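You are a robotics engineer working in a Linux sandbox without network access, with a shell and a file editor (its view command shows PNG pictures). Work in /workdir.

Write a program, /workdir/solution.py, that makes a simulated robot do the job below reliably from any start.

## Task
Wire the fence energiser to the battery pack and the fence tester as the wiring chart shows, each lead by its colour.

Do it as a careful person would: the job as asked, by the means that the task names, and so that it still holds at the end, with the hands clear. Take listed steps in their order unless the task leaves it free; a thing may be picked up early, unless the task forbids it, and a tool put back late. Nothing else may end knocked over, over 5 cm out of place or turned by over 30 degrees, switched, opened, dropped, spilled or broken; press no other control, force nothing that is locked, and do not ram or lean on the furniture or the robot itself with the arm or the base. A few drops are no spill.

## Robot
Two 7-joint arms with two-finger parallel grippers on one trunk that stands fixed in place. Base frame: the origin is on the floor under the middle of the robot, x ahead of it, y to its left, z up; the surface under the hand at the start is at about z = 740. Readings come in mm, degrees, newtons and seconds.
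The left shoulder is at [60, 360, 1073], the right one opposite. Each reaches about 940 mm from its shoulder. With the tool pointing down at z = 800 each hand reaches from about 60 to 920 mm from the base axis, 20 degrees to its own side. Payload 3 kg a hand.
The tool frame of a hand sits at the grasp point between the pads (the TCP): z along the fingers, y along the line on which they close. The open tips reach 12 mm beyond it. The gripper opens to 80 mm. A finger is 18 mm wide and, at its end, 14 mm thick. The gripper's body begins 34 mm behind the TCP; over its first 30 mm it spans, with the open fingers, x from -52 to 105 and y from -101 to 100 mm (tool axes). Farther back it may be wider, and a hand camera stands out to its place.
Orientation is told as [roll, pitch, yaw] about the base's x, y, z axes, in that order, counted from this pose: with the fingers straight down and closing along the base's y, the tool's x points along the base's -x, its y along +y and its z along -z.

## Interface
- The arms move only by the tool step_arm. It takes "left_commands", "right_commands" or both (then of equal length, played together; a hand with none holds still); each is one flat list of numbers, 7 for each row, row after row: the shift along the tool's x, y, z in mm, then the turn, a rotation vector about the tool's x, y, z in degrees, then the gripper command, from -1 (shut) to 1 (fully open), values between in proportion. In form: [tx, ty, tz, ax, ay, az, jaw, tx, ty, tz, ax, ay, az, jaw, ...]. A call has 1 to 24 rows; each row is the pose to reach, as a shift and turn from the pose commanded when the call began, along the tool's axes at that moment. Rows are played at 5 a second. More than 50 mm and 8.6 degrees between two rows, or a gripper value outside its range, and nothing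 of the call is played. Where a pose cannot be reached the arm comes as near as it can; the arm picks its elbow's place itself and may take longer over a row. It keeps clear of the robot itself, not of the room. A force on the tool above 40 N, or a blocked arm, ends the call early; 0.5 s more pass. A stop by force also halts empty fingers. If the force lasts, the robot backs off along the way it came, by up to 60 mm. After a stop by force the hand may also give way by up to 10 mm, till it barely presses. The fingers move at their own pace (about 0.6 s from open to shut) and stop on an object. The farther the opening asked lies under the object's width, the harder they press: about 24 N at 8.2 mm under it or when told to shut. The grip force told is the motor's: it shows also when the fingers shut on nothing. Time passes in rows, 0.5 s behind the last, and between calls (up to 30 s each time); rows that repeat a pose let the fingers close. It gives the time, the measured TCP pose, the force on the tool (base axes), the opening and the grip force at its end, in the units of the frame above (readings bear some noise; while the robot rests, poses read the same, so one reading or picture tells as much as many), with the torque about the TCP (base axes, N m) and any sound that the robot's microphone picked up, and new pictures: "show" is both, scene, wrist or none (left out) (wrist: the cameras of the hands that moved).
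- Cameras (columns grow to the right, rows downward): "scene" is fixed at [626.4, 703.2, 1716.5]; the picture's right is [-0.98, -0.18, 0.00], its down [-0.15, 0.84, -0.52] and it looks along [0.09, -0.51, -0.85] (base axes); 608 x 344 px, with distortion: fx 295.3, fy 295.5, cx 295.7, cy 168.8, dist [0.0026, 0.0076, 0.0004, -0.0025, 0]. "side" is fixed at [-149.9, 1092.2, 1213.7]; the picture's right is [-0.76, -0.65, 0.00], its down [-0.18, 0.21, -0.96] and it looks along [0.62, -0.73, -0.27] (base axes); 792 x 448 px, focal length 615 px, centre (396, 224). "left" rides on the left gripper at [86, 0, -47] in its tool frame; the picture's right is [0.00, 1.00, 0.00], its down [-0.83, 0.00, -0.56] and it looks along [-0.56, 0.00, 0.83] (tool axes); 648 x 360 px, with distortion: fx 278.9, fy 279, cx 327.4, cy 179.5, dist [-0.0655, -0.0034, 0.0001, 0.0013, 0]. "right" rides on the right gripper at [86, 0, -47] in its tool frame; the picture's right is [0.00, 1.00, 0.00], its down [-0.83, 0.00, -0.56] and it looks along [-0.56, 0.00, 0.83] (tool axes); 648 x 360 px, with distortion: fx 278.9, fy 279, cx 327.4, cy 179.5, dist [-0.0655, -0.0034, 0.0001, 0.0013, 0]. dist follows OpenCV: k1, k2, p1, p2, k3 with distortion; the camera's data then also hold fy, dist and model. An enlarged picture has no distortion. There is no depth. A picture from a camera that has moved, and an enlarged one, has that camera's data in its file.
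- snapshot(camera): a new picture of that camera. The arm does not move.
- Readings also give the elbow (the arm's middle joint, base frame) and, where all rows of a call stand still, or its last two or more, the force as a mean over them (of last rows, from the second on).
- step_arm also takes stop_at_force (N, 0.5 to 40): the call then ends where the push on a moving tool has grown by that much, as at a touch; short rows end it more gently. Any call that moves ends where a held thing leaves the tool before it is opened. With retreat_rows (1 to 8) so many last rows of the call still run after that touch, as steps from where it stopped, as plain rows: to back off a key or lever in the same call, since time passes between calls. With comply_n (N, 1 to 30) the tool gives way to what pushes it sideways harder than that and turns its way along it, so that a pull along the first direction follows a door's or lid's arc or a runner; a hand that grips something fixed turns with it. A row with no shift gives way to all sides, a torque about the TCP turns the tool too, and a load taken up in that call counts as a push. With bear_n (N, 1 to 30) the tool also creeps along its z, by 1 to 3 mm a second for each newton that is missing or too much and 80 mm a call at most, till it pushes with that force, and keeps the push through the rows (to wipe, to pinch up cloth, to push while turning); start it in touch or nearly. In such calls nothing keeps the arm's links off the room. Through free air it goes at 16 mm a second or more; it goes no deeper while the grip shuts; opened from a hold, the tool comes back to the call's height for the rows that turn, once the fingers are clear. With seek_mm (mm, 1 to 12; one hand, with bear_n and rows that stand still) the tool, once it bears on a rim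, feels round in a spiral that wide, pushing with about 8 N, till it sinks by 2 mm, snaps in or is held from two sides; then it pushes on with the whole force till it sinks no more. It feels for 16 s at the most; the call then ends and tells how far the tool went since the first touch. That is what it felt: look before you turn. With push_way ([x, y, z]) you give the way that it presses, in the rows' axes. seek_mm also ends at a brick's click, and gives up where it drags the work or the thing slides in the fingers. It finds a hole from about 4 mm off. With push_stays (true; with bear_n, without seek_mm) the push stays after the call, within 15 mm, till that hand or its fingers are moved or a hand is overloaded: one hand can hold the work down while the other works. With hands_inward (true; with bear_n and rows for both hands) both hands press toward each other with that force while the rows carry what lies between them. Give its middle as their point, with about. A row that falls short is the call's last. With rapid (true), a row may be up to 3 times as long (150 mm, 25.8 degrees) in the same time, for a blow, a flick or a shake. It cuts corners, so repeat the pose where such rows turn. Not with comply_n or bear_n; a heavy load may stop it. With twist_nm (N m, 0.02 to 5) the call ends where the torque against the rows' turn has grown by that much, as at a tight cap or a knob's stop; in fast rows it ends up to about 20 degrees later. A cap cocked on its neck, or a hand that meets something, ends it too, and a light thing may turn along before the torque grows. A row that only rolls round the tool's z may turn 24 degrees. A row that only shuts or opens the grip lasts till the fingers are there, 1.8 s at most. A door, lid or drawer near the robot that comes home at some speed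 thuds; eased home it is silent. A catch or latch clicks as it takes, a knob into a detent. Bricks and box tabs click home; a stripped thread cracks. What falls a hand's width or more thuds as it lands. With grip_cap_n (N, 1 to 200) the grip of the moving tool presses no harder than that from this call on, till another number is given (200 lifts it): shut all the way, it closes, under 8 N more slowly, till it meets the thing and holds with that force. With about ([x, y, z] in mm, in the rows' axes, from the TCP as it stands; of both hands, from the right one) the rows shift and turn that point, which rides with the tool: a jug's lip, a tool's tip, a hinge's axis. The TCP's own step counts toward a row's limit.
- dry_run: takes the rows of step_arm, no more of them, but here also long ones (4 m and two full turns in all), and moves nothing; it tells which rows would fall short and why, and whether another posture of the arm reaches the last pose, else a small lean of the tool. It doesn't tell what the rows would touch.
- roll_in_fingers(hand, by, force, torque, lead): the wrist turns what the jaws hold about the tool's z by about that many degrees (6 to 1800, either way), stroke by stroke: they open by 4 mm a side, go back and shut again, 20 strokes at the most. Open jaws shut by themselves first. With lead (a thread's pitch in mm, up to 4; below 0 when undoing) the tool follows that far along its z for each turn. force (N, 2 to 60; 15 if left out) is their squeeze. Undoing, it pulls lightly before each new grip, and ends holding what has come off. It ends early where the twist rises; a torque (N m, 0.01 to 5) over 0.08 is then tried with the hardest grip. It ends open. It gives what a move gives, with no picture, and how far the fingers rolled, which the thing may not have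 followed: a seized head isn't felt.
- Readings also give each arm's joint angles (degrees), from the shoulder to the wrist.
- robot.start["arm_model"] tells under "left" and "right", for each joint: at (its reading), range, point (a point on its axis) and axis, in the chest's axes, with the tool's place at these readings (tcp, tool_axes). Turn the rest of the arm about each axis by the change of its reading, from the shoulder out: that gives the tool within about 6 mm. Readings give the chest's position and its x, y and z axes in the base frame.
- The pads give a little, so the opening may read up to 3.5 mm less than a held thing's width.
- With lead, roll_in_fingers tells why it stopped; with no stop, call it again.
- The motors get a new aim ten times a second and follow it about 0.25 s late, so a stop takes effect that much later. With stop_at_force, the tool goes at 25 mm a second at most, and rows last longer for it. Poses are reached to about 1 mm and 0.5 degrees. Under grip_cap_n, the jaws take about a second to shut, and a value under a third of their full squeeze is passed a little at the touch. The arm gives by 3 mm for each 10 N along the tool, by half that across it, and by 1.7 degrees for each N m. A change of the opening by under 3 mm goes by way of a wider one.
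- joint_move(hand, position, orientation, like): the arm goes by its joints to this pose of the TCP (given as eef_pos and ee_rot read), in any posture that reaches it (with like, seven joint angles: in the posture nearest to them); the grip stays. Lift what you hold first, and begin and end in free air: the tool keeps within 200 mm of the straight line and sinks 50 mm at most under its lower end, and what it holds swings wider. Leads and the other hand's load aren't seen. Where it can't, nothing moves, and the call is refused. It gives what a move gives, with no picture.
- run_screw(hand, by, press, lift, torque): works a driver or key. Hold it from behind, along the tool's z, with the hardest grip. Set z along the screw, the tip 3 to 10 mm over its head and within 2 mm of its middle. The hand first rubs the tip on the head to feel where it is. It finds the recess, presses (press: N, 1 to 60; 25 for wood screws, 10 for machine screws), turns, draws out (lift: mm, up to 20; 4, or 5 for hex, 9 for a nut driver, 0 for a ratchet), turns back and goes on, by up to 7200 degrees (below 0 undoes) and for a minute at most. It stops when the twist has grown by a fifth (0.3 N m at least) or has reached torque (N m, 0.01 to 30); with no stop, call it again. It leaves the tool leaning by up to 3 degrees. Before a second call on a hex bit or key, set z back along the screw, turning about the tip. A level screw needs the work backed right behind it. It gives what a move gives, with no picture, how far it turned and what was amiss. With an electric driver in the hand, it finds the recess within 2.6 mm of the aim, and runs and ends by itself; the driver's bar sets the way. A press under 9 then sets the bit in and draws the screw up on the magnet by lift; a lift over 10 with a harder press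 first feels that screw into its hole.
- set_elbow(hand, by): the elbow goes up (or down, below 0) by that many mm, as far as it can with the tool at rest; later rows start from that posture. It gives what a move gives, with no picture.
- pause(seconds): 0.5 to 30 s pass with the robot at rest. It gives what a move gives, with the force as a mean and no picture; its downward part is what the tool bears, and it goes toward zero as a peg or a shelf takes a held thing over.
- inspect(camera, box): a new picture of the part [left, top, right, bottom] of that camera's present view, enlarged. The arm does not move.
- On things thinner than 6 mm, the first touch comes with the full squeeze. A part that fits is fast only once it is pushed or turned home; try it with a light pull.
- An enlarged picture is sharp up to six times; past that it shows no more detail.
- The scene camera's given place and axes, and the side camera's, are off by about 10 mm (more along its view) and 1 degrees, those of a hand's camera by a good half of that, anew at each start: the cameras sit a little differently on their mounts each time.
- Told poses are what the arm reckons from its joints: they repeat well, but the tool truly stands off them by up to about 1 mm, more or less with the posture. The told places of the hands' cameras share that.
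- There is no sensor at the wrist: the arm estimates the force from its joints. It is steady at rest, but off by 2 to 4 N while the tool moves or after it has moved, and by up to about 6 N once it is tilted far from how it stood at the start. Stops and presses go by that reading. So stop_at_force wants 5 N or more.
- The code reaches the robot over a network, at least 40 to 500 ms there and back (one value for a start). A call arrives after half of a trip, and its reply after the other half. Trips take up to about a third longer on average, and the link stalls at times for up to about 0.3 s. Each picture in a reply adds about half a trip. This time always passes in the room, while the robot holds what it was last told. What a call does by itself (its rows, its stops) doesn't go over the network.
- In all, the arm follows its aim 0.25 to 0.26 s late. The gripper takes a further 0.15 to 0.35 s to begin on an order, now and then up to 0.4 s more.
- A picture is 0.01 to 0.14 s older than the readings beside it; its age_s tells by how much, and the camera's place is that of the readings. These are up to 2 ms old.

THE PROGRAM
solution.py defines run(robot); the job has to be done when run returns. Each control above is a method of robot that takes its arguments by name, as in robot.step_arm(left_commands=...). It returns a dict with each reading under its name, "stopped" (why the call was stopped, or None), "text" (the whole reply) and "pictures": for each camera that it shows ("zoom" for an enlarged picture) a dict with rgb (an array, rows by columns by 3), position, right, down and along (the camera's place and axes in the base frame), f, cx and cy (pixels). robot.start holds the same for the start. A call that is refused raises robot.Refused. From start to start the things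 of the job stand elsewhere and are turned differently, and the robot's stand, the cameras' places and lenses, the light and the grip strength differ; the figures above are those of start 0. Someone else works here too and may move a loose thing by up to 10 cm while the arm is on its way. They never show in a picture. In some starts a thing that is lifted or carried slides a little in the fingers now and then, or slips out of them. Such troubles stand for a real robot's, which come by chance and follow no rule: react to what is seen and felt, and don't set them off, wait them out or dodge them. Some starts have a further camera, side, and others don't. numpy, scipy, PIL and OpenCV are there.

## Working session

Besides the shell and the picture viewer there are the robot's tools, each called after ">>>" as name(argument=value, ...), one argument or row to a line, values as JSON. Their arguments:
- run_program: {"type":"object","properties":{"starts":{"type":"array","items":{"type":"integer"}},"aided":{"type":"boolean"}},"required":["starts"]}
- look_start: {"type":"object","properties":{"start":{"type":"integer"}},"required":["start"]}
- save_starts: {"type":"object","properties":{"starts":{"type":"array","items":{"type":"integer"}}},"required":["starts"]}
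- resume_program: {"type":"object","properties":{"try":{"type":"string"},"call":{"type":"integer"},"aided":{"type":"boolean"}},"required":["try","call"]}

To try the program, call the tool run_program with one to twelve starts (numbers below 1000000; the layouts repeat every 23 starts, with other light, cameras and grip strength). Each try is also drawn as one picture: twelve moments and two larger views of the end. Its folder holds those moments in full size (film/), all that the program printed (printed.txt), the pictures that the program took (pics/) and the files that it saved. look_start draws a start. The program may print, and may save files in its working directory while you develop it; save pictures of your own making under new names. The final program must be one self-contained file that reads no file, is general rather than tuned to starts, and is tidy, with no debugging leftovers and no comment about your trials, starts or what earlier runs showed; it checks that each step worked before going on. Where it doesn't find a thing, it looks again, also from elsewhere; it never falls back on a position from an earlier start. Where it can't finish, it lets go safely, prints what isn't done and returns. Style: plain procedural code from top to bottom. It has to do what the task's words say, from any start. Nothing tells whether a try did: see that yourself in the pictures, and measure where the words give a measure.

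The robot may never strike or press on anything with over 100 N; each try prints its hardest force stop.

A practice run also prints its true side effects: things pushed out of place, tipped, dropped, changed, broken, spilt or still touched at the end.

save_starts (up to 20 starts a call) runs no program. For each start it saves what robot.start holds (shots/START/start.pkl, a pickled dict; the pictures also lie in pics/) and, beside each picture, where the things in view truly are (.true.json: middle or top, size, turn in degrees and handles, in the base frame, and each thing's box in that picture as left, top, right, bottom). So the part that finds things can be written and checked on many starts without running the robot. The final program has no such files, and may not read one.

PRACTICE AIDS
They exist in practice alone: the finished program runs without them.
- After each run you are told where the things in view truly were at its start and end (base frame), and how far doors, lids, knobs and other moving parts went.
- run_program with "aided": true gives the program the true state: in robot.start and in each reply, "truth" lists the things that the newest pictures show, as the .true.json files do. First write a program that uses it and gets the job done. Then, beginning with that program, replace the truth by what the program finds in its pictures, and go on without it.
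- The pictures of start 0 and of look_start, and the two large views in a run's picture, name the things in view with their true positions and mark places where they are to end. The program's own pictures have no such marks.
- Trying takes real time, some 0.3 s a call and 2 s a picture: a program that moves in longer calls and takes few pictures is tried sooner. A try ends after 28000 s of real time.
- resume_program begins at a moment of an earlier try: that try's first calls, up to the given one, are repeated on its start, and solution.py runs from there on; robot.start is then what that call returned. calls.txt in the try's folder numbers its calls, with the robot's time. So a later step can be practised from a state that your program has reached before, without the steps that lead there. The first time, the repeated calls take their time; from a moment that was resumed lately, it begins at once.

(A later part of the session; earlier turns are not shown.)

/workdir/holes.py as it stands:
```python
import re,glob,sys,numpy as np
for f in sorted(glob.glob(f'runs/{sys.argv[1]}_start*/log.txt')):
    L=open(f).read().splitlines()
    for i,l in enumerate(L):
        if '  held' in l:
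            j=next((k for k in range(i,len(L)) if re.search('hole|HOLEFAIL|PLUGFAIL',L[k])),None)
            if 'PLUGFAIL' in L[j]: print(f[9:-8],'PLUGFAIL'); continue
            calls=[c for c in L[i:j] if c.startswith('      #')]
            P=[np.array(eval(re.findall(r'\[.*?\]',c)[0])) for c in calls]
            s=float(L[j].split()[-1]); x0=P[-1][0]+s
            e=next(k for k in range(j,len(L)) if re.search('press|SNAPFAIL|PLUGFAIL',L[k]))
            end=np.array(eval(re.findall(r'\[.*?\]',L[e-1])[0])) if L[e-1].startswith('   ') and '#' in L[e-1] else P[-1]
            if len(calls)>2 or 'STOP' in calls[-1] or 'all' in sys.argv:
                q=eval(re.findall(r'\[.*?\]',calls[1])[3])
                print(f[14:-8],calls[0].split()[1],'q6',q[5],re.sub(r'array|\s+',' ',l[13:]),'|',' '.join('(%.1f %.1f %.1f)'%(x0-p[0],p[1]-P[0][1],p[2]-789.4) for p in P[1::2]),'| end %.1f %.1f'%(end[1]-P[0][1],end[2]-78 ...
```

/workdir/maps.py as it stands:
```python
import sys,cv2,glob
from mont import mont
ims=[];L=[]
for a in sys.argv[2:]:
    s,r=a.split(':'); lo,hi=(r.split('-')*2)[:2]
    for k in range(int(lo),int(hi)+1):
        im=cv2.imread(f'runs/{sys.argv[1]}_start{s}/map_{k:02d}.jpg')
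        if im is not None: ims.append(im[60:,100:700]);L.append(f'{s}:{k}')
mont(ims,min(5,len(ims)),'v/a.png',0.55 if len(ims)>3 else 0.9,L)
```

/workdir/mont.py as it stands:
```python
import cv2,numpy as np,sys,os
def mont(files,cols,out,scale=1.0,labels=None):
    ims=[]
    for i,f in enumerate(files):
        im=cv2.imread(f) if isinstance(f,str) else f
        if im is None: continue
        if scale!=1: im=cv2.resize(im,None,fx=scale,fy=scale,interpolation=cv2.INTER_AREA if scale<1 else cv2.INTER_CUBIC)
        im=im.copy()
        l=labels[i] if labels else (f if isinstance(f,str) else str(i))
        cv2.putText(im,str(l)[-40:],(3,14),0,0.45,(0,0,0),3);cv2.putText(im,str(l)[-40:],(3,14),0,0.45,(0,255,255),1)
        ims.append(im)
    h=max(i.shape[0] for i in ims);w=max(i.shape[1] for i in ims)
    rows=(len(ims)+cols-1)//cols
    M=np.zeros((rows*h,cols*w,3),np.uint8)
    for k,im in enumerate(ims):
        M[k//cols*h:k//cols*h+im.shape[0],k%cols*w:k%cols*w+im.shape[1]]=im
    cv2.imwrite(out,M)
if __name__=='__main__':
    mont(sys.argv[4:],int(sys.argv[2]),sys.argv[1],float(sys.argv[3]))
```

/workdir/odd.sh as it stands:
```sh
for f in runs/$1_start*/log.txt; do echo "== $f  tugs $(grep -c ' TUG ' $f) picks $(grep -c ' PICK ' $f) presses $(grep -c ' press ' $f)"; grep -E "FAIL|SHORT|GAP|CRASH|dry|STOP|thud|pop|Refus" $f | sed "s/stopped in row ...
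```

>>> run_program(
  starts=[215,221,224,226,228,211,214,223],
)

```text
start 215: the program ran to its end; ended at 674 s after 274 calls; force stops 0; side effects: none; picture: runs/014_start215/film.png
truly, at the start (base frame, mm): red lead middle [633.0, 397.0, 743.0]; red plug middle [746.0, 448.0, 746.0], turned -82.0 degrees; red plug middle [755.0, 380.0, 746.0], turned -82.0 degrees; black lead middle [795.0, 498.0, 743.0]; black plug middle [894.0, 561.0, 746.0], turned -65.0 degrees; black plug middle [923.0, 500.0, 746.0], turned -65.0 degrees; green lead middle [757.0, -172.0, 746.0]; green plug middle [887.0, -175.0, 746.0], turned -126.0 degrees; green plug middle [847.0, -230.0, 746.0], turned -126.0 degrees; orange lead middle [602.0, -261.0, 743.0]; orange plug middle [711.0, -204.0, 746.0], turned -78.0 degrees; orange plug middle [725.0, -270.0, 746.0], turned -78.0 degrees; fence tester middle [789.0, -79.0, 795.0], turned -90.0 degrees; battery pack middle [776.0, 288.0, 811.0], turned -88.0 degrees
truly, at the end (base frame, mm): red lead middle [606.0, 237.0, 758.0]; red plug middle [712.0, 312.0, 780.0], turned -88.0 degrees; red plug middle [728.0, 178.0, 780.0], turned -89.0 degrees; black lead middle [608.0, 200.0, 757.0]; black plug middle [713.0, 260.0, 780.0], turned -88.0 degrees; black plug middle [730.0, 129.0, 780.0], turned -89.0 degrees; green lead middle [624.0, -27.0, 758.0]; green plug middle [731.0, 77.0, 780.0], turned -89.0 degrees; green plug middle [733.0, -104.0, 780.0], turned -91.0 degrees; orange lead middle [616.0, -10.0, 760.0]; orange plug middle [732.0, 28.0, 780.0], turned -89.0 degrees; orange plug middle [733.0, -53.0, 779.0], turned -89.0 degrees; battery pack middle [776.0, 288.0, 811.0],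 turned -88.0 degrees; label middle [788.0, 695.0, 815.0], turned -90.0 degrees; fence tester middle [796.0, -79.0, 795.0], turned -90.0 degrees; follower middle [755.0, -500.0, 760.0], turned -90.0 degrees

start 221: the program ran to its end; ended at 757 s after 323 calls; force stops 0; side effects: none; picture: runs/014_start221/film.png
truly, at the start (base frame, mm): red lead middle [755.0, 564.0, 743.0]; red plug middle [878.0, 566.0, 746.0], turned -105.0 degrees; red plug middle [861.0, 500.0, 746.0], turned -105.0 degrees; black lead middle [677.0, 627.0, 744.0]; black plug middle [801.0, 637.0, 746.0], turned -101.0 degrees; black plug middle [787.0, 571.0, 746.0], turned -102.0 degrees; green lead middle [570.0, -98.0, 741.0]; green plug middle [690.0, -67.0, 746.0], turned -91.0 degrees; green plug middle [688.0, -134.0, 746.0], turned -91.0 degrees; orange lead middle [751.0, -149.0, 743.0]; orange plug middle [874.0, -110.0, 746.0], turned -114.0 degrees; orange plug middle [847.0, -172.0, 746.0], turned -114.0 degrees
truly, at the end (base frame, mm): red lead middle [615.0, 301.0, 761.0]; red plug middle [696.0, 406.0, 780.0], turned -87.0 degrees; red plug middle [722.0, 276.0, 780.0], turned -90.0 degrees; black lead middle [607.0, 310.0, 765.0]; black plug middle [699.0, 355.0, 780.0], turned -88.0 degrees; black plug middle [722.0, 227.0, 780.0], turned -91.0 degrees; green lead middle [617.0, 85.0, 759.0]; green plug middle [722.0, 175.0, 780.0], turned -90.0 degrees; green plug middle [733.0, -6.0, 780.0], turned -90.0 degrees; orange lead middle [617.0, 57.0, 760.0]; orange plug middle [721.0, 126.0, 780.0], turned -91.0 degrees; orange plug middle [732.0, 46.0, 780.0], turned -90.0 degrees; battery pack middle [761.0, 383.0, 811.0],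 turned -88.0 degrees; label middle [788.0, 795.0, 815.0], turned -90.0 degrees; fence tester middle [796.0, 20.0, 795.0], turned -90.0 degrees; follower middle [755.0, -400.0, 760.0], turned -90.0 degrees

start 224: the program ran to its end; ended at 533 s after 237 calls; force stops 0; side effects: none; picture: runs/014_start224/film.png
truly, at the start (base frame, mm): red lead middle [579.0, 337.0, 742.0]; red plug middle [702.0, 350.0, 746.0], turned -100.0 degrees; red plug middle [691.0, 284.0, 746.0], turned -100.0 degrees; black lead middle [607.0, 564.0, 743.0]; black plug middle [729.0, 578.0, 746.0], turned -99.0 degrees; black plug middle [719.0, 511.0, 746.0], turned -99.0 degrees; green lead middle [681.0, -180.0, 745.0]; green plug middle [801.0, -182.0, 746.0], turned -104.0 degrees; green plug middle [785.0, -248.0, 746.0], turned -104.0 degrees; orange lead middle [573.0, -167.0, 742.0]; orange plug middle [695.0, -148.0, 746.0], turned -97.0 degrees; orange plug middle [687.0, -214.0, 746.0], turned -97.0 degrees; fence tester middle [795.0, -80.0, 795.0], turned -90.0 degrees; fence energiser middle [795.0, 100.0, 800.0], turned -90.0 degrees; battery pack middle [795.0, 280.0, 811.0], turned -90.0 degrees
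truly, at the end (base frame, mm): red lead middle [618.0, 239.0, 759.0]; red plug middle [732.0, 306.0, 780.0], turned -90.0 degrees; red plug middle [733.0, 175.0, 780.0], turned -90.0 degrees; black lead middle [617.0, 189.0, 759.0]; black plug middle [731.0, 254.0, 780.0], turned -91.0 degrees; black plug middle [733.0, 126.0, 780.0], turned -90.0 degrees; green lead middle [626.0, -31.0, 766.0]; green plug middle [733.0, -106.0, 780.0], turned 90.0 degrees; green plug middle [733.0, 74.0, 780.0], turned -90.0 degrees; orange lead middle [615.0, -10.0, 767.0]; orange plug middle [733.0, 25.0, 780.0], turned -90.0 degrees; orange plug middle [733.0, -53.0, 780.0], turned -90.0 degrees; label middle [788.0, 695.0, 815.0], turned -90.0 degrees; battery pack middle [795.0, 280.0, 811.0], turned -90.0 degrees; fence tester middle [796.0, -80.0, 795.0], turned -90.0 degrees; follower middle [755.0, -500.0, 760.0], turned -90.0 degrees

start 226: the program ran to its end; ended at 575 s after 239 calls; force stops 0; side effects: none; picture: runs/014_start226/film.png
truly, at the start (base frame, mm): red lead middle [573.0, 337.0, 742.0]; red plug middle [658.0, 426.0, 746.0], turned -60.0 degrees; red plug middle [692.0, 368.0, 746.0], turned -60.0 degrees; black lead middle [681.0, 627.0, 743.0]; black plug middle [799.0, 591.0, 746.0], turned -123.0 degrees; black plug middle [763.0, 534.0, 746.0], turned -123.0 degrees; green lead middle [572.0, -165.0, 742.0]; green plug middle [695.0, -176.0, 746.0], turned -111.0 degrees; green plug middle [671.0, -239.0, 746.0], turned -111.0 degrees; orange lead middle [720.0, -261.0, 743.0]; orange plug middle [838.0, -209.0, 746.0], turned -106.0 degrees; orange plug middle [820.0, -274.0, 746.0], turned -106.0 degrees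; fence tester middle [795.0, -80.0, 795.0], turned -90.0 degrees; battery pack middle [789.0, 287.0, 811.0], turned -89.0 degrees
truly, at the end (base frame, mm): red lead middle [615.0, 239.0, 759.0]; red plug middle [726.0, 312.0, 780.0], turned -89.0 degrees; red plug middle [733.0, 175.0, 780.0], turned -90.0 degrees; black lead middle [615.0, 191.0, 760.0]; black plug middle [727.0, 261.0, 780.0], turned -90.0 degrees; black plug middle [733.0, 126.0, 780.0], turned -90.0 degrees; green lead middle [622.0, -14.0, 759.0]; green plug middle [733.0, 74.0, 780.0], turned -90.0 degrees; green plug middle [733.0, -106.0, 780.0], turned -90.0 degrees; orange lead middle [620.0, -38.0, 760.0]; orange plug middle [733.0, 25.0, 780.0], turned -90.0 degrees; orange plug middle [732.0, -54.0, 780.0], turned -90.0 degrees; label middle [788.0, 695.0, 815.0], turned -90.0 degrees; battery pack middle [789.0, 287.0, 811.0], turned -89.0 degrees; fence tester middle [796.0, -80.0, 795.0], turned -90.0 degrees; follower middle [755.0, -500.0, 760.0], turned -90.0 degrees

start 228: the program ran to its end; ended at 951 s after 352 calls; force stops 0; side effects: none; picture: runs/014_start228/film.png
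truly, at the start (base frame, mm): red lead middle [621.0, 404.0, 743.0]; red plug middle [735.0, 453.0, 746.0], turned -83.0 degrees; red plug middle [743.0, 385.0, 746.0], turned -83.0 degrees; black lead middle [792.0, 592.0, 743.0]; black plug middle [917.0, 564.0, 746.0], turned -129.0 degrees; black plug middle [875.0, 511.0, 746.0], turned -129.0 degrees; green lead middle [807.0, -214.0, 743.0]; green plug middle [923.0, -172.0, 746.0], turned -86.0 degrees; green plug middle [928.0, -239.0, 746.0], turned -86.0 degrees; orange lead middle [813.0, -312.0, 743.0]; orange plug middle [932.0, -279.0, 746.0], turned -91.0 degrees; orange plug middle [932.0, -347.0, 746.0], turned -91.0 degrees; fence tester middle [786.0, -87.0, 795.0], turned -93.0 degrees; fence energiser middle [795.0, 100.0, 800.0], turned -90.0 degrees
truly, at the end (base frame, mm): red lead middle [611.0, 236.0, 758.0]; red plug middle [718.0, 309.0, 780.0], turned -91.0 degrees; red plug middle [733.0, 175.0, 780.0], turned -90.0 degrees; black lead middle [611.0, 176.0, 759.0]; black plug middle [717.0, 257.0, 780.0], turned -91.0 degrees; black plug middle [732.0, 126.0, 780.0], turned -90.0 degrees; green lead middle [618.0, -8.0, 759.0]; green plug middle [732.0, 74.0, 780.0], turned -90.0 degrees; green plug middle [724.0, -106.0, 780.0], turned -96.0 degrees; orange lead middle [614.0, -15.0, 760.0]; orange plug middle [732.0, 25.0, 780.0], turned -90.0 degrees; orange plug middle [730.0, -55.0, 780.0], turned -94.0 degrees; battery pack middle [780.0, 282.0, 811.0], turned -91.0 degrees; label middle [788.0, 695.0, 815.0], turned -90.0 degrees; fence tester middle [791.0, -86.0, 795.0], turned -95.0 degrees; follower middle [755.0, -500.0, 760.0], turned -90.0 degrees

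start 211: the program ran to its end; ended at 806 s after 297 calls; force stops 0; side effects: none; picture: runs/014_start211/film.png
truly, at the start (base frame, mm): red lead middle [810.0, 469.0, 743.0]; red plug middle [925.0, 428.0, 746.0], turned -126.0 degrees; red plug middle [887.0, 371.0, 746.0], turned -127.0 degrees; black lead middle [745.0, 483.0, 745.0]; black plug middle [869.0, 491.0, 747.0], turned -100.0 degrees; black plug middle [854.0, 425.0, 747.0], turned -102.0 degrees; green lead middle [800.0, -209.0, 745.0]; green plug middle [917.0, -188.0, 746.0], turned -101.0 degrees; green plug middle [918.0, -257.0, 746.0], turned -98.0 degrees; orange lead middle [728.0, -193.0, 743.0]; orange plug middle [851.0, -209.0, 746.0], turned -109.0 degrees; orange plug middle [824.0, -268.0, 746.0], turned -110.0 degrees; fence tester middle [795.0, -80.0, 795.0], turned -90.0 degrees; battery pack middle [777.0, 285.0, 811.0], turned -84.0 degrees; fence energiser middle [795.0, 100.0, 800.0], turned -90.0 degrees
truly, at the end (base frame, mm): red lead middle [609.0, 224.0, 759.0]; red plug middle [712.0, 304.0, 780.0], turned -84.0 degrees; red plug middle [733.0, 175.0, 780.0], turned -90.0 degrees; black lead middle [611.0, 179.0, 758.0]; black plug middle [717.0, 252.0, 780.0], turned -84.0 degrees; black plug middle [733.0, 126.0, 780.0], turned -90.0 degrees; green lead middle [623.0, -10.0, 759.0]; green plug middle [733.0, 74.0, 780.0], turned -90.0 degrees; green plug middle [733.0, -106.0, 780.0], turned -90.0 degrees; orange lead middle [617.0, -6.0, 760.0]; orange plug middle [733.0, 25.0, 780.0], turned -90.0 degrees; orange plug middle [733.0, -54.0, 780.0], turned -90.0 degrees; battery pack middle [777.0, 285.0, 811.0], turned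 -84.0 degrees; label middle [788.0, 695.0, 815.0], turned -90.0 degrees; fence tester middle [796.0, -80.0, 795.0], turned -90.0 degrees; follower middle [755.0, -500.0, 760.0], turned -90.0 degrees

start 214: the program ran to its end; ended at 711 s after 301 calls; force stops 0; side effects: none; picture: runs/014_start214/film.png
truly, at the start (base frame, mm): red lead middle [596.0, 438.0, 743.0]; red plug middle [719.0, 452.0, 746.0], turned -99.0 degrees; red plug middle [708.0, 385.0, 746.0], turned -99.0 degrees; black lead middle [700.0, 462.0, 744.0]; black plug middle [821.0, 484.0, 746.0], turned -94.0 degrees; black plug middle [816.0, 416.0, 746.0], turned -94.0 degrees; green lead middle [657.0, -191.0, 743.0]; green plug middle [779.0, -175.0, 746.0], turned -99.0 degrees; green plug middle [769.0, -243.0, 746.0], turned -99.0 degrees; orange lead middle [811.0, -350.0, 743.0]; orange plug middle [916.0, -284.0, 746.0], turned -74.0 degrees; orange plug middle [934.0, -349.0, 746.0], turned -74.0 degrees; battery pack middle [790.0, 284.0, 811.0], turned -89.0 degrees; fence tester middle [776.0, -86.0, 795.0], turned -94.0 degrees; fence energiser middle [795.0, 100.0, 800.0], turned -90.0 degrees
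truly, at the end (base frame, mm): red lead middle [616.0, 238.0, 756.0]; red plug middle [726.0, 309.0, 780.0], turned -89.0 degrees; red plug middle [733.0, 175.0, 780.0], turned -90.0 degrees; black lead middle [621.0, 197.0, 773.0]; black plug middle [733.0, 126.0, 780.0], turned -90.0 degrees; black plug middle [728.0, 257.0, 780.0], turned 91.0 degrees; green lead middle [618.0, -8.0, 759.0]; green plug middle [732.0, 74.0, 780.0], turned -90.0 degrees; green plug middle [724.0, -107.0, 780.0], turned -96.0 degrees; orange lead middle [614.0, -14.0, 760.0]; orange plug middle [733.0, 25.0, 780.0], turned -90.0 degrees; orange plug middle [729.0, -55.0, 780.0], turned -95.0 degrees; fence tester middle [790.0, -88.0, 795.0], turned -96.0 degrees; label middle [788.0, 695.0, 815.0], turned -90.0 degrees; battery pack middle [790.0, 284.0, 811.0], turned -89.0 degrees; follower middle [755.0, -500.0, 760.0], turned -90.0 degrees

start 223: the program ran to its end; ended at 745 s after 311 calls; force stops 0; side effects: none; picture: runs/014_start223/film.png
truly, at the start (base frame, mm): red lead middle [783.0, 470.0, 743.0]; red plug middle [908.0, 458.0, 746.0], turned -116.0 degrees; red plug middle [878.0, 397.0, 746.0], turned -116.0 degrees; black lead middle [638.0, 525.0, 743.0]; black plug middle [740.0, 595.0, 746.0], turned -71.0 degrees; black plug middle [761.0, 531.0, 746.0], turned -71.0 degrees; green lead middle [788.0, -252.0, 743.0]; green plug middle [879.0, -178.0, 746.0], turned -63.0 degrees; green plug middle [910.0, -239.0, 746.0], turned -63.0 degrees; orange lead middle [694.0, -257.0, 743.0]; orange plug middle [817.0, -247.0, 746.0], turned -101.0 degrees; orange plug middle [804.0, -314.0, 746.0], turned -101.0 degrees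; fence tester middle [795.0, -80.0, 795.0], turned -90.0 degrees; battery pack middle [795.0, 280.0, 811.0], turned -90.0 degrees; follower middle [755.0, -500.0, 760.0], turned -90.0 degrees
truly, at the end (base frame, mm): red lead middle [618.0, 230.0, 761.0]; red plug middle [732.0, 306.0, 780.0], turned -89.0 degrees; red plug middle [733.0, 175.0, 780.0], turned -90.0 degrees; black lead middle [618.0, 189.0, 759.0]; black plug middle [732.0, 254.0, 780.0], turned -90.0 degrees; black plug middle [733.0, 126.0, 780.0], turned -90.0 degrees; green lead middle [624.0, -12.0, 759.0]; green plug middle [733.0, 74.0, 780.0], turned -90.0 degrees; green plug middle [733.0, -106.0, 780.0], turned -90.0 degrees; orange lead middle [616.0, -6.0, 760.0]; orange plug middle [733.0, 25.0, 780.0], turned -90.0 degrees; orange plug middle [732.0, -54.0, 780.0], turned -90.0 degrees; label middle [788.0, 695.0, 815.0], turned -90.0 degrees; battery pack middle [795.0, 280.0, 811.0], turned -90.0 degrees; fence tester middle [796.0, -80.0, 795.0], turned -90.0 degrees; follower middle [755.0, -500.0, 760.0], turned -90.0 degrees
```

```bash
cd /workdir; bash odd.sh 014 130 | grep -v "STOP.*changed\|STOP  *[0-9]" ; python holes.py 014 | cut -c1-200 | awk -F'|' '{n=gsub(/\(/,"(",$2); if(n>1) print}'; for s in 215 221; do grep -E "unit|gap|GAP" runs/014_start$s/log.txt | tail -12 | tr '\n' ';' | tr -s ' '; echo; done
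```

```text
== runs/014_start211/log.txt  tugs 5 picks 8 presses 8
 372.1   SHORT left [713.7 174.7 834.4  -0.4  34.6  -0.1] [719.  174.9 834.1  -0.6  35.    0.1]
 597.6   SHORT right [713.6  74.2 834.3  -0.5  34.8  -0.2] [718.9  73.6 834.2  -0.4  34.9  -0.2]
 714.1   SHORT right [714.6  24.8 834.   -0.5  34.9   0.2] [719.7  24.2 834.7  -0.4  34.9   0.2]
== runs/014_start214/log.txt  tugs 5 picks 8 presses 8
 153.5   SHORT left [707.3 308.5 833.9   0.7  34.6   0. ] [712.5 308.6 834.4   0.7  34.6   0. ]
 277.3   TUGFAIL
== runs/014_start215/log.txt  tugs 3 picks 8 presses 8
 203.6   SHORT left [688.8 311.5 834.1   1.8  34.9   0. ] [693.9 311.6 834.    1.6  35.3   0.3]
 643.9   SHORT right [706.4 -53.6 833.7   1.7  34.8   0.2] [711.5 -54.9 833.3   1.7  34.9   0.2]
== runs/014_start221/log.txt  tugs 7 picks 8 presses 8
== runs/014_start223/log.txt  tugs 6 picks 8 presses 8
== runs/014_start224/log.txt  tugs 2 picks 8 presses 8
 329.6   SHORT right [711.3  75.1 834.6  -0.4  34.7  -0.1] [716.6  74.5 834.7  -0.3  35.2  -0.1]
 501.8   SHORT right [710.  -53.3 834.4   0.1  34.9   0.3] [715.4 -54.1 834.2   0.2  34.8   0.3]
== runs/014_start226/log.txt  tugs 2 picks 8 presses 8
== runs/014_start228/log.txt  tugs 7 picks 9 presses 8
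 254.4   TUGFAIL
 292.6   TUGFAIL
 320.4   TUGFAIL
 692.4   HOLEFAIL 20.0
 692.4 PLUGFAIL ('tester', 'EARTH')
 918.5   SHORT right [706.1 -54.4 834.5  -2.6  34.6   0.2] [711.6 -57.4 833.8  -2.5  34.9  -0.3]
214 r q6 46  [22.5 -0.8] []   (13.7 -0.6 -0.3) (14.7 0.3 -1.1) (9.7 -1.6 1.0)   end -1.4 1.1
214 r q6 38  [23.5 -0.2] []   (11.5 -0.4 -0.6) (11.1 -0.4 -1.6) (12.6 0.0 2.0) (12.3 1.6 0.8) (8.0 -1.2 -1.1)   end -1.4 -0.7
228 r q6 36  [25.5 0.7] []   (12.4 0.2 -1.0) (11.7 0.2 -1.6) (13.8 0.2 2.0) (12.3 1.1 -0.7) (13.0 -0.5 0.7) (12.8 -0.2 -2.8) (13.7 -0.1 3.7) (13.7 -0.1 -5.5) (13.5 0.4 5.5)   end 0.4 4.7
 657.0 unit energiser [744.3 103.2] 1.6 0.64; 657.0 unit battery [725.3 287.6] 1.9 0.58; 657.0 gap ('battery', 'PLUS') 0.3; 657.0 gap ('energiser', 'PLUS') 0.1; 657.0 gap ('energiser', 'MINUS') 0.1; 657.0 gap ('battery', 'MINUS') 0.3; 666.9 unit energiser [742.1 102.2] 1.2 0.66; 666.9 unit tester [744.7 -78.9] 0.8 0.79; 666.9 gap ('energiser', 'FENCE') 0.2; 666.9 gap ('tester', 'FENCE') 0.7; 666.9 gap ('energiser', 'EARTH') 0.3; 666.9 gap ('tester', 'EARTH') 0.8;
 741.0 unit energiser [736.3 200.3] -0.4 0.65; 741.0 unit battery [712.6 380.4] 1.5 0.6; 741.0 gap ('battery', 'PLUS') 1.4; 741.0 gap ('energiser', 'PLUS') 0.2; 741.0 gap ('battery', 'MINUS') 0.6; 741.0 gap ('energiser', 'MINUS') 0.1; 751.1 unit energiser [736.3 200.9] -0.4 0.64; 751.1 unit tester [747.5 21. ] 0.0 0.8; 751.1 gap ('energiser', 'FENCE') 0.9; 751.1 gap ('tester', 'FENCE') 1.8; 751.1 gap ('energiser', 'EARTH') 1.1; 751.1 gap ('tester', 'EARTH') 1.2;
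```

View /workdir/runs/014_start214/film.png

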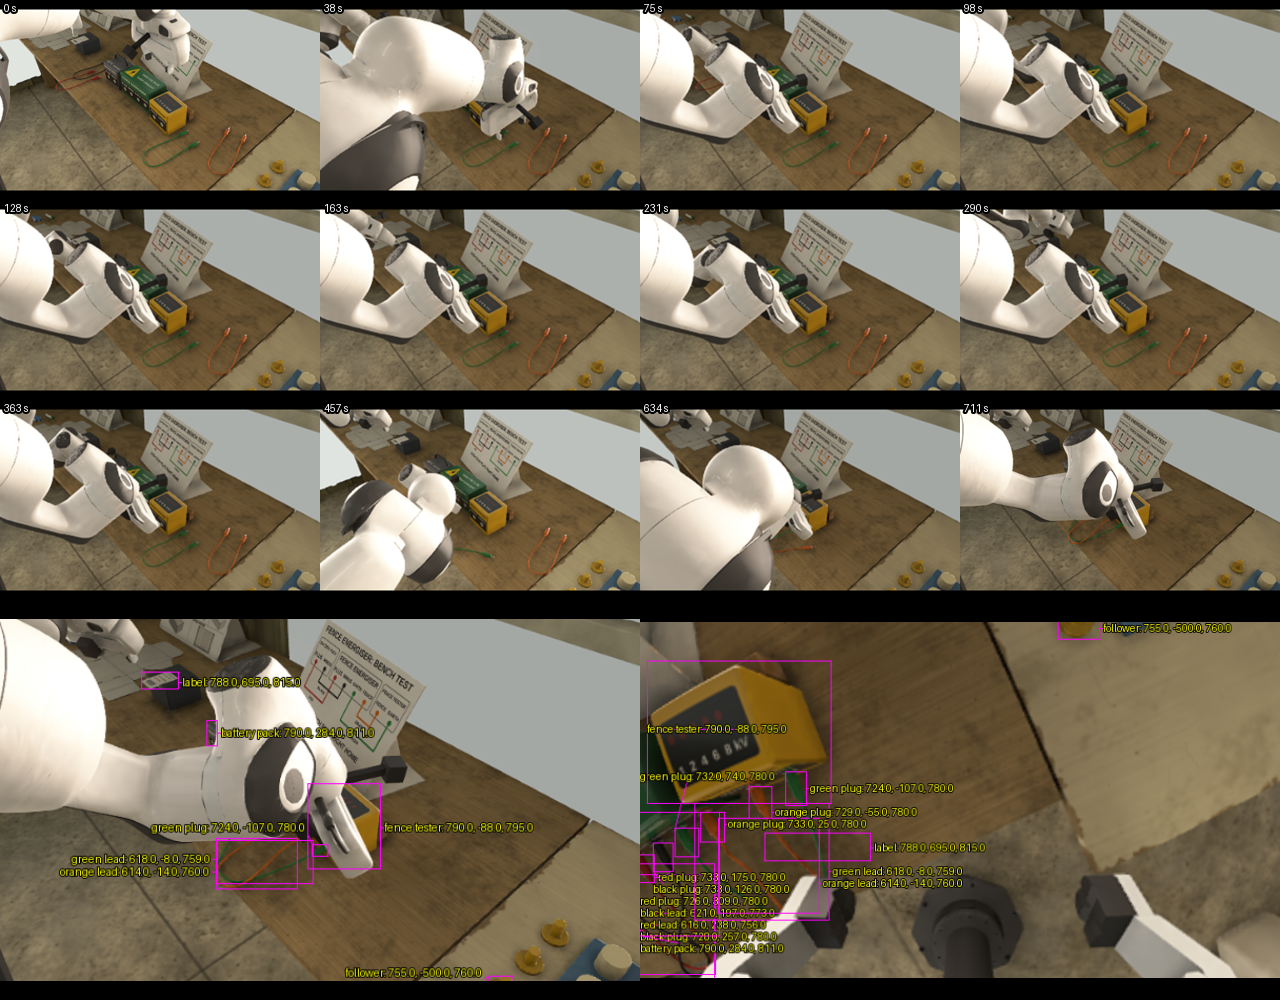

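```bash
cd /workdir && grep -B6 -A9 "PLUGGED ('battery', 'MINUS')" runs/014_start224/log.txt | cut -c1-150; echo; grep -B32 -A3 "PLUGFAIL" runs/014_start228/log.txt | cut -c1-125; grep -A12 -E "picked" runs/014_start228/log.txt | grep -E "held|unit|hole" | tail -12
```

```text
 223.6   unit battery [745.1 281.3] -0.4 0.67
      #101 l [701.5, 255.7, 788.9] [0.1, 35.3, 179.7] F [0.4, -0.2, -1.9] w 11.9 q [4, 42, -1, 102, -119, 0, -58]   
      #102 l [712.6, 255.6, 788.9] [0.1, 35.3, 179.6] F [-2.8, -2.4, -1.2] w 11.9 q [6, 43, -4, 100, -114, -1, -61]   
 230.9   hole 8.0
      #103 l [722.5, 255.5, 789.1] [0.2, 34.9, 179.6] F [-9.6, 1.3, -1.2] w 11.9 q [9, 45, -8, 99, -106, -3, -67]  HEARD snap 
 233.0   press -1.1
 233.0 PLUGGED ('battery', 'MINUS')
      #104 l [722.5, 255.5, 789.1] [0.2, 34.9, 179.7] F [0.5, 0.1, -1.8] w 23.8 q [9, 45, -8, 99, -106, -3, -67]   
      #105 l [715.2, 255.5, 833.9] [0.2, 34.8, 179.7] F [0.7, -2.1, -1.6] w 23.8 q [14, 38, -14, 108, -87, -6, -85]   
      #106 l [612.2, 220.6, 849.8] [0.3, 54.9, -179.7] F [1.0, -0.9, -1.0] w 79.8 q [2, 21, 12, 130, -151, 30, -20]   
 239.0   unit energiser [745.6 101.9] -0.4 0.74
 239.0   unit battery [745.1 281.2] -0.4 0.63
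 239.0   gap ('battery', 'PLUS') 0.6
 239.0   gap ('energiser', 'PLUS') -0.0
 239.0   gap ('battery', 'MINUS') 0.5
 239.0   gap ('energiser', 'MINUS') 0.3

      #227 r [783.3, -220.2, 954.2] [0.2, 32.2, 159.9] F [0.0, -0.2, -0.8] w 80.1 q [-28, 43, 50, 97, -76, 45, -100]   
 623.6 MAP 12 right green [ 660.9 -214.5] -67 0.81 | orange [ 929.1 -278.3] 0 0.88 | orange [ 928.6 -346.2] 0 0.84
 623.6 PICK green [ 658.1 -208.1  755.9  -43.    43. ] skew 24.0
      #230 r [658.0, -207.9, 889.9] [0.2, 43.1, 137.3] F [1.6, -0.8, 1.4] w 36.1 q [-20, 32, 45, 118, -88, 57, -54]   
      #231 r [658.2, -207.9, 800.9] [0.2, 43.1, 137.2] F [1.1, -0.3, 1.8] w 36.1 q [-15, 43, 39, 114, -97, 58, -46]   
      #233 r [657.7, -208.5, 756.2] [0.3, 43.0, 138.3] F [0.9, -1.1, -0.2] w 33.3 q [-14, 49, 37, 112, -103, 58, -43]   
      #234 r [657.7, -208.5, 756.2] [0.3, 43.0, 138.3] F [1.0, -1.2, -0.4] w 11.8 q [-14, 49, 37, 112, -103, 58, -43]   
 640.2   picked [ 657.7 -208.5  755.9  -42.    43.     0. ]
      #235 r [663.6, -107.5, 815.9] [0.0, 30.0, 177.6] F [-0.8, -1.4, 2.0] w 11.8 q [-18, 46, 42, 111, -95, 33, -85]   
      #236 r [664.0, -107.0, 815.8] [0.2, 51.0, 177.5] F [-0.6, -0.2, 2.1] w 11.8 q [-13, 43, 39, 115, -129, 42, -51]   
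 648.0   held [25.5  0.7] []
 648.0   unit tester [734.6 -84.1] -3.0 0.88
      #238 r [687.4, -108.9, 788.8] [-0.1, 42.8, 176.8] F [-0.5, -0.9, 0.4] w 11.8 q [-13, 50, 38, 107, -119, 36, -64]   
      #239 r [694.9, -108.7, 788.4] [0.0, 42.7, 176.9] F [-0.6, -0.4, -1.0] w 11.8 q [-13, 51, 38, 105, -119, 36, -65] STOP s
      #240 r [687.8, -108.7, 790.8] [0.1, 43.4, 176.9] F [0.5, 1.1, 0.1] w 11.8 q [-13, 50, 38, 107, -120, 36, -63]   
      #241 r [695.6, -108.7, 787.8] [0.0, 43.1, 176.9] F [-1.7, -0.4, 0.9] w 11.8 q [-13, 51, 37, 105, -119, 36, -64] STOP st
      #242 r [687.3, -108.5, 787.8] [0.0, 43.1, 177.4] F [-0.5, -1.4, 1.1] w 11.8 q [-13, 50, 37, 107, -120, 36, -63]   
      #243 r [693.5, -108.7, 791.4] [0.0, 43.1, 177.3] F [-2.3, -0.9, 2.6] w 11.8 q [-13, 50, 37, 106, -119, 35, -64] STOP st
      #244 r [688.2, -108.8, 791.1] [0.0, 43.1, 176.9] F [0.6, -1.0, 3.2] w 11.8 q [-13, 49, 37, 107, -119, 36, -63]   
      #245 r [695.0, -107.8, 788.7] [0.0, 43.0, 176.8] F [-1.0, -0.4, 1.1] w 11.8 q [-12, 50, 37, 105, -119, 35, -64] STOP st
      #246 r [687.8, -106.2, 790.9] [0.0, 43.1, 176.9] F [1.5, 0.1, 0.8] w 11.8 q [-12, 49, 37, 106, -119, 36, -63]   
      #247 r [694.3, -109.4, 790.1] [0.0, 42.6, 177.0] F [-0.9, -0.4, -0.7] w 11.8 q [-12, 50, 36, 105, -118, 35, -65] STOP s
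      #248 r [687.9, -111.1, 790.0] [0.0, 43.3, 177.0] F [-0.3, 0.0, -0.3] w 11.8 q [-12, 49, 36, 107, -120, 35, -63]   
      #249 r [694.5, -109.1, 786.6] [0.0, 43.4, 177.1] F [-1.4, 1.4, 1.0] w 11.8 q [-12, 50, 36, 105, -120, 35, -63] STOP sto
      #250 r [688.5, -109.1, 785.8] [0.0, 43.3, 177.0] F [-1.1, 1.9, -0.7] w 11.8 q [-12, 50, 36, 106, -120, 35, -62]   
      #251 r [693.6, -109.0, 793.1] [0.0, 43.3, 177.0] F [-2.3, 0.6, -0.3] w 11.8 q [-12, 49, 36, 106, -119, 35, -64] STOP st
      #252 r [688.0, -108.4, 793.1] [0.0, 42.6, 177.0] F [-0.6, -1.1, -0.8] w 11.8 q [-12, 49, 36, 107, -118, 35, -64]   
      #253 r [693.6, -109.0, 783.9] [0.0, 42.6, 177.0] F [-0.8, 0.0, 1.6] w 11.8 q [-11, 50, 35, 105, -119, 34, -64] STOP sto
      #254 r [688.3, -108.0, 783.9] [0.0, 43.3, 177.0] F [-0.2, 0.1, 1.2] w 11.8 q [-11, 50, 35, 106, -120, 35, -62]   
      #255 r [693.8, -108.5, 794.9] [0.0, 43.3, 177.0] F [-0.8, -0.5, 0.8] w 11.8 q [-11, 49, 35, 106, -118, 34, -63] STOP st
      #256 r [687.3, -108.5, 794.1] [0.0, 43.0, 177.0] F [0.8, 0.7, 0.6] w 11.8 q [-11, 48, 35, 107, -118, 34, -63]   
 692.4   HOLEFAIL 20.0
 692.4 PLUGFAIL ('tester', 'EARTH')
      #257 r [657.1, -208.1, 816.0] [0.2, 42.8, 138.1] F [0.4, 0.8, 1.8] w 11.8 q [-13, 39, 36, 116, -95, 54, -47]   
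      #258 r [657.9, -209.2, 816.1] [0.2, 42.8, 138.1] F [0.8, 0.0, 0.8] w 11.8 q [-13, 39, 36, 115, -95, 54, -48]   
      #259 r [658.1, -208.6, 757.7] [0.2, 42.8, 138.1] F [0.2, -1.8, 0.7] w 11.8 q [-10, 47, 32, 112, -100, 54, -43]   
 602.0   hole 8.0
 648.0   held [25.5  0.7] []
 648.0   unit tester [734.6 -84.1] -3.0 0.88
 746.2   held [23.5 -0.3] []
 746.2   unit tester [734.5 -84.4] -3.0 0.88
 755.0   hole 8.0
 802.9   held [26.5  0.7] []
 802.9   unit energiser [744.1 100.5] -0.4 0.61
 812.1   hole 8.0
 900.1   held [26.5  0.4] []
 900.1   unit tester [735.4 -84.3] -2.6 0.8
 908.9   hole 8.0
```

```bash
cd /workdir && grep -B9 "TUGFAIL" runs/014_start228/log.txt runs/014_start214/log.txt -h | grep -E "TUG|STOP|MAP|w [0-9]\.[0-9]" | cut -c1-135; grep " MAP " runs/014_start228/log.txt | head -10 | cut -c1-170
```

```text
 232.6 MAP 4 left black [872.  513.7] -40 0.80 | black [915.4 567. ] -38 0.82
 232.6 TUG black [724.9 627.2 755.6  43.8  43. ] -> [484.9 567.2 771.6  43.8  43. ]
      #93 l [723.5, 628.5, 755.8] [0.3, 43.0, -136.1] F [-1.2, -1.6, 0.7] w 1.1 q [-9, 54, -18, 88, -108, 3, -44]   
 254.4   TUGFAIL
 270.9 MAP 5 left black [871.9 513.5] -40 0.81 | black [914.7 567. ] -37 0.82
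 270.9 TUG black [713.9 609.8 755.6  77.9  30. ] -> [502.9 469.8 771.6  77.9  30. ]
      #108 l [714.2, 609.7, 756.1] [0.0, 30.0, -102.1] F [-0.7, -1.2, -0.7] w 0.8 q [-12, 50, -6, 95, -48, 28, -76]   
 292.6   TUGFAIL
 309.8 MAP 6 left black [872.1 513.7] -40 0.80 | black [914.6 567.5] -37 0.82
 309.8 TUG black [741.4 636.7 755.6  14.   43. ] -> [502.9 596.7 771.6  14.   43. ]
      #120 l [742.4, 636.8, 821.8] [-0.5, 43.3, -166.5] F [-0.3, -2.8, 2.0] w 35.6 q [-24, 50, -7, 99, -50, -18, -138] STOP stopped in 
 320.4   TUGFAIL
 262.4 MAP 5 left black [682.8 288.3] 24 0.66
 262.4 TUG black [682.8 288.3 758.9  24.   43. ] -> [684.1 228.3 774.9  24.   43. ]
      #114 l [683.0, 286.7, 766.0] [-0.2, 43.5, -156.2] F [-1.3, 1.0, 1.5] w 25.6 q [-8, 41, 16, 113, -118, 31, -44] STOP stopped in ro
 277.3   TUGFAIL
  74.8 MAP 1 left red [739.6 385.4] 6 0.84 | red [731.4 452.9] 5 0.83 | black [872.1 513.6] -40 0.80 | black [914.9 567. ] -40 0.81
 136.3 MAP 2 left red [713.4 436.1] 48 0.83 | black [872.2 513.7] -40 0.80 | black [915.3 567.3] -38 0.81
 177.9 MAP 3 left red [670.3 417. ] 53 0.85 | black [871.9 513.8] -40 0.79 | black [915.3 566.9] -38 0.81
 232.6 MAP 4 left black [872.  513.7] -40 0.80 | black [915.4 567. ] -38 0.82
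 270.9 MAP 5 left black [871.9 513.5] -40 0.81 | black [914.7 567. ] -37 0.82
 309.8 MAP 6 left black [872.1 513.7] -40 0.80 | black [914.6 567.5] -37 0.82
 337.6 MAP 7 left black [871.9 513.6] -40 0.80 | black [914.6 567.3] -37 0.82
 388.8 MAP 8 left black [665.9 483.2] -5 0.74 | black [723.  569.6] -4 0.78
 444.8 MAP 9 left black [632.6 341.6] 29 0.78
 513.3 MAP 10 right green [ 920.2 -170.6] 5 0.86 | green [ 925.6 -238.5] 4 0.89 | orange [ 928.5 -278.4] -2 0.84 | orange [ 927.8 -346.1] 0 0.83
```

```bash
cd /workdir && python maps.py 014 228:6-7 214:5; grep -h -oE " w [0-3]\.[0-9]" runs/01[1-4]*/log.txt | sort | uniq -c | tr '\n' ' '; grep -h -oE " w -[0-3]\.[0-9]" runs/0*/log.txt | sort | uniq -c
```

```text
      1  w 0.8       1  w 1.1       3  w 1.4       2  w 1.6       7  w 1.7       5  w 1.8       2  w 1.9       7  w 2.0      10  w 2.1      52  w 2.2      63  w 2.3      21  w 2.4      38  w 2.5      32  w 2.6      47  w 2.7      23  w 2.8      46  w 2.9      32  w 3.0      45  w 3.1       3  w 3.2 
```

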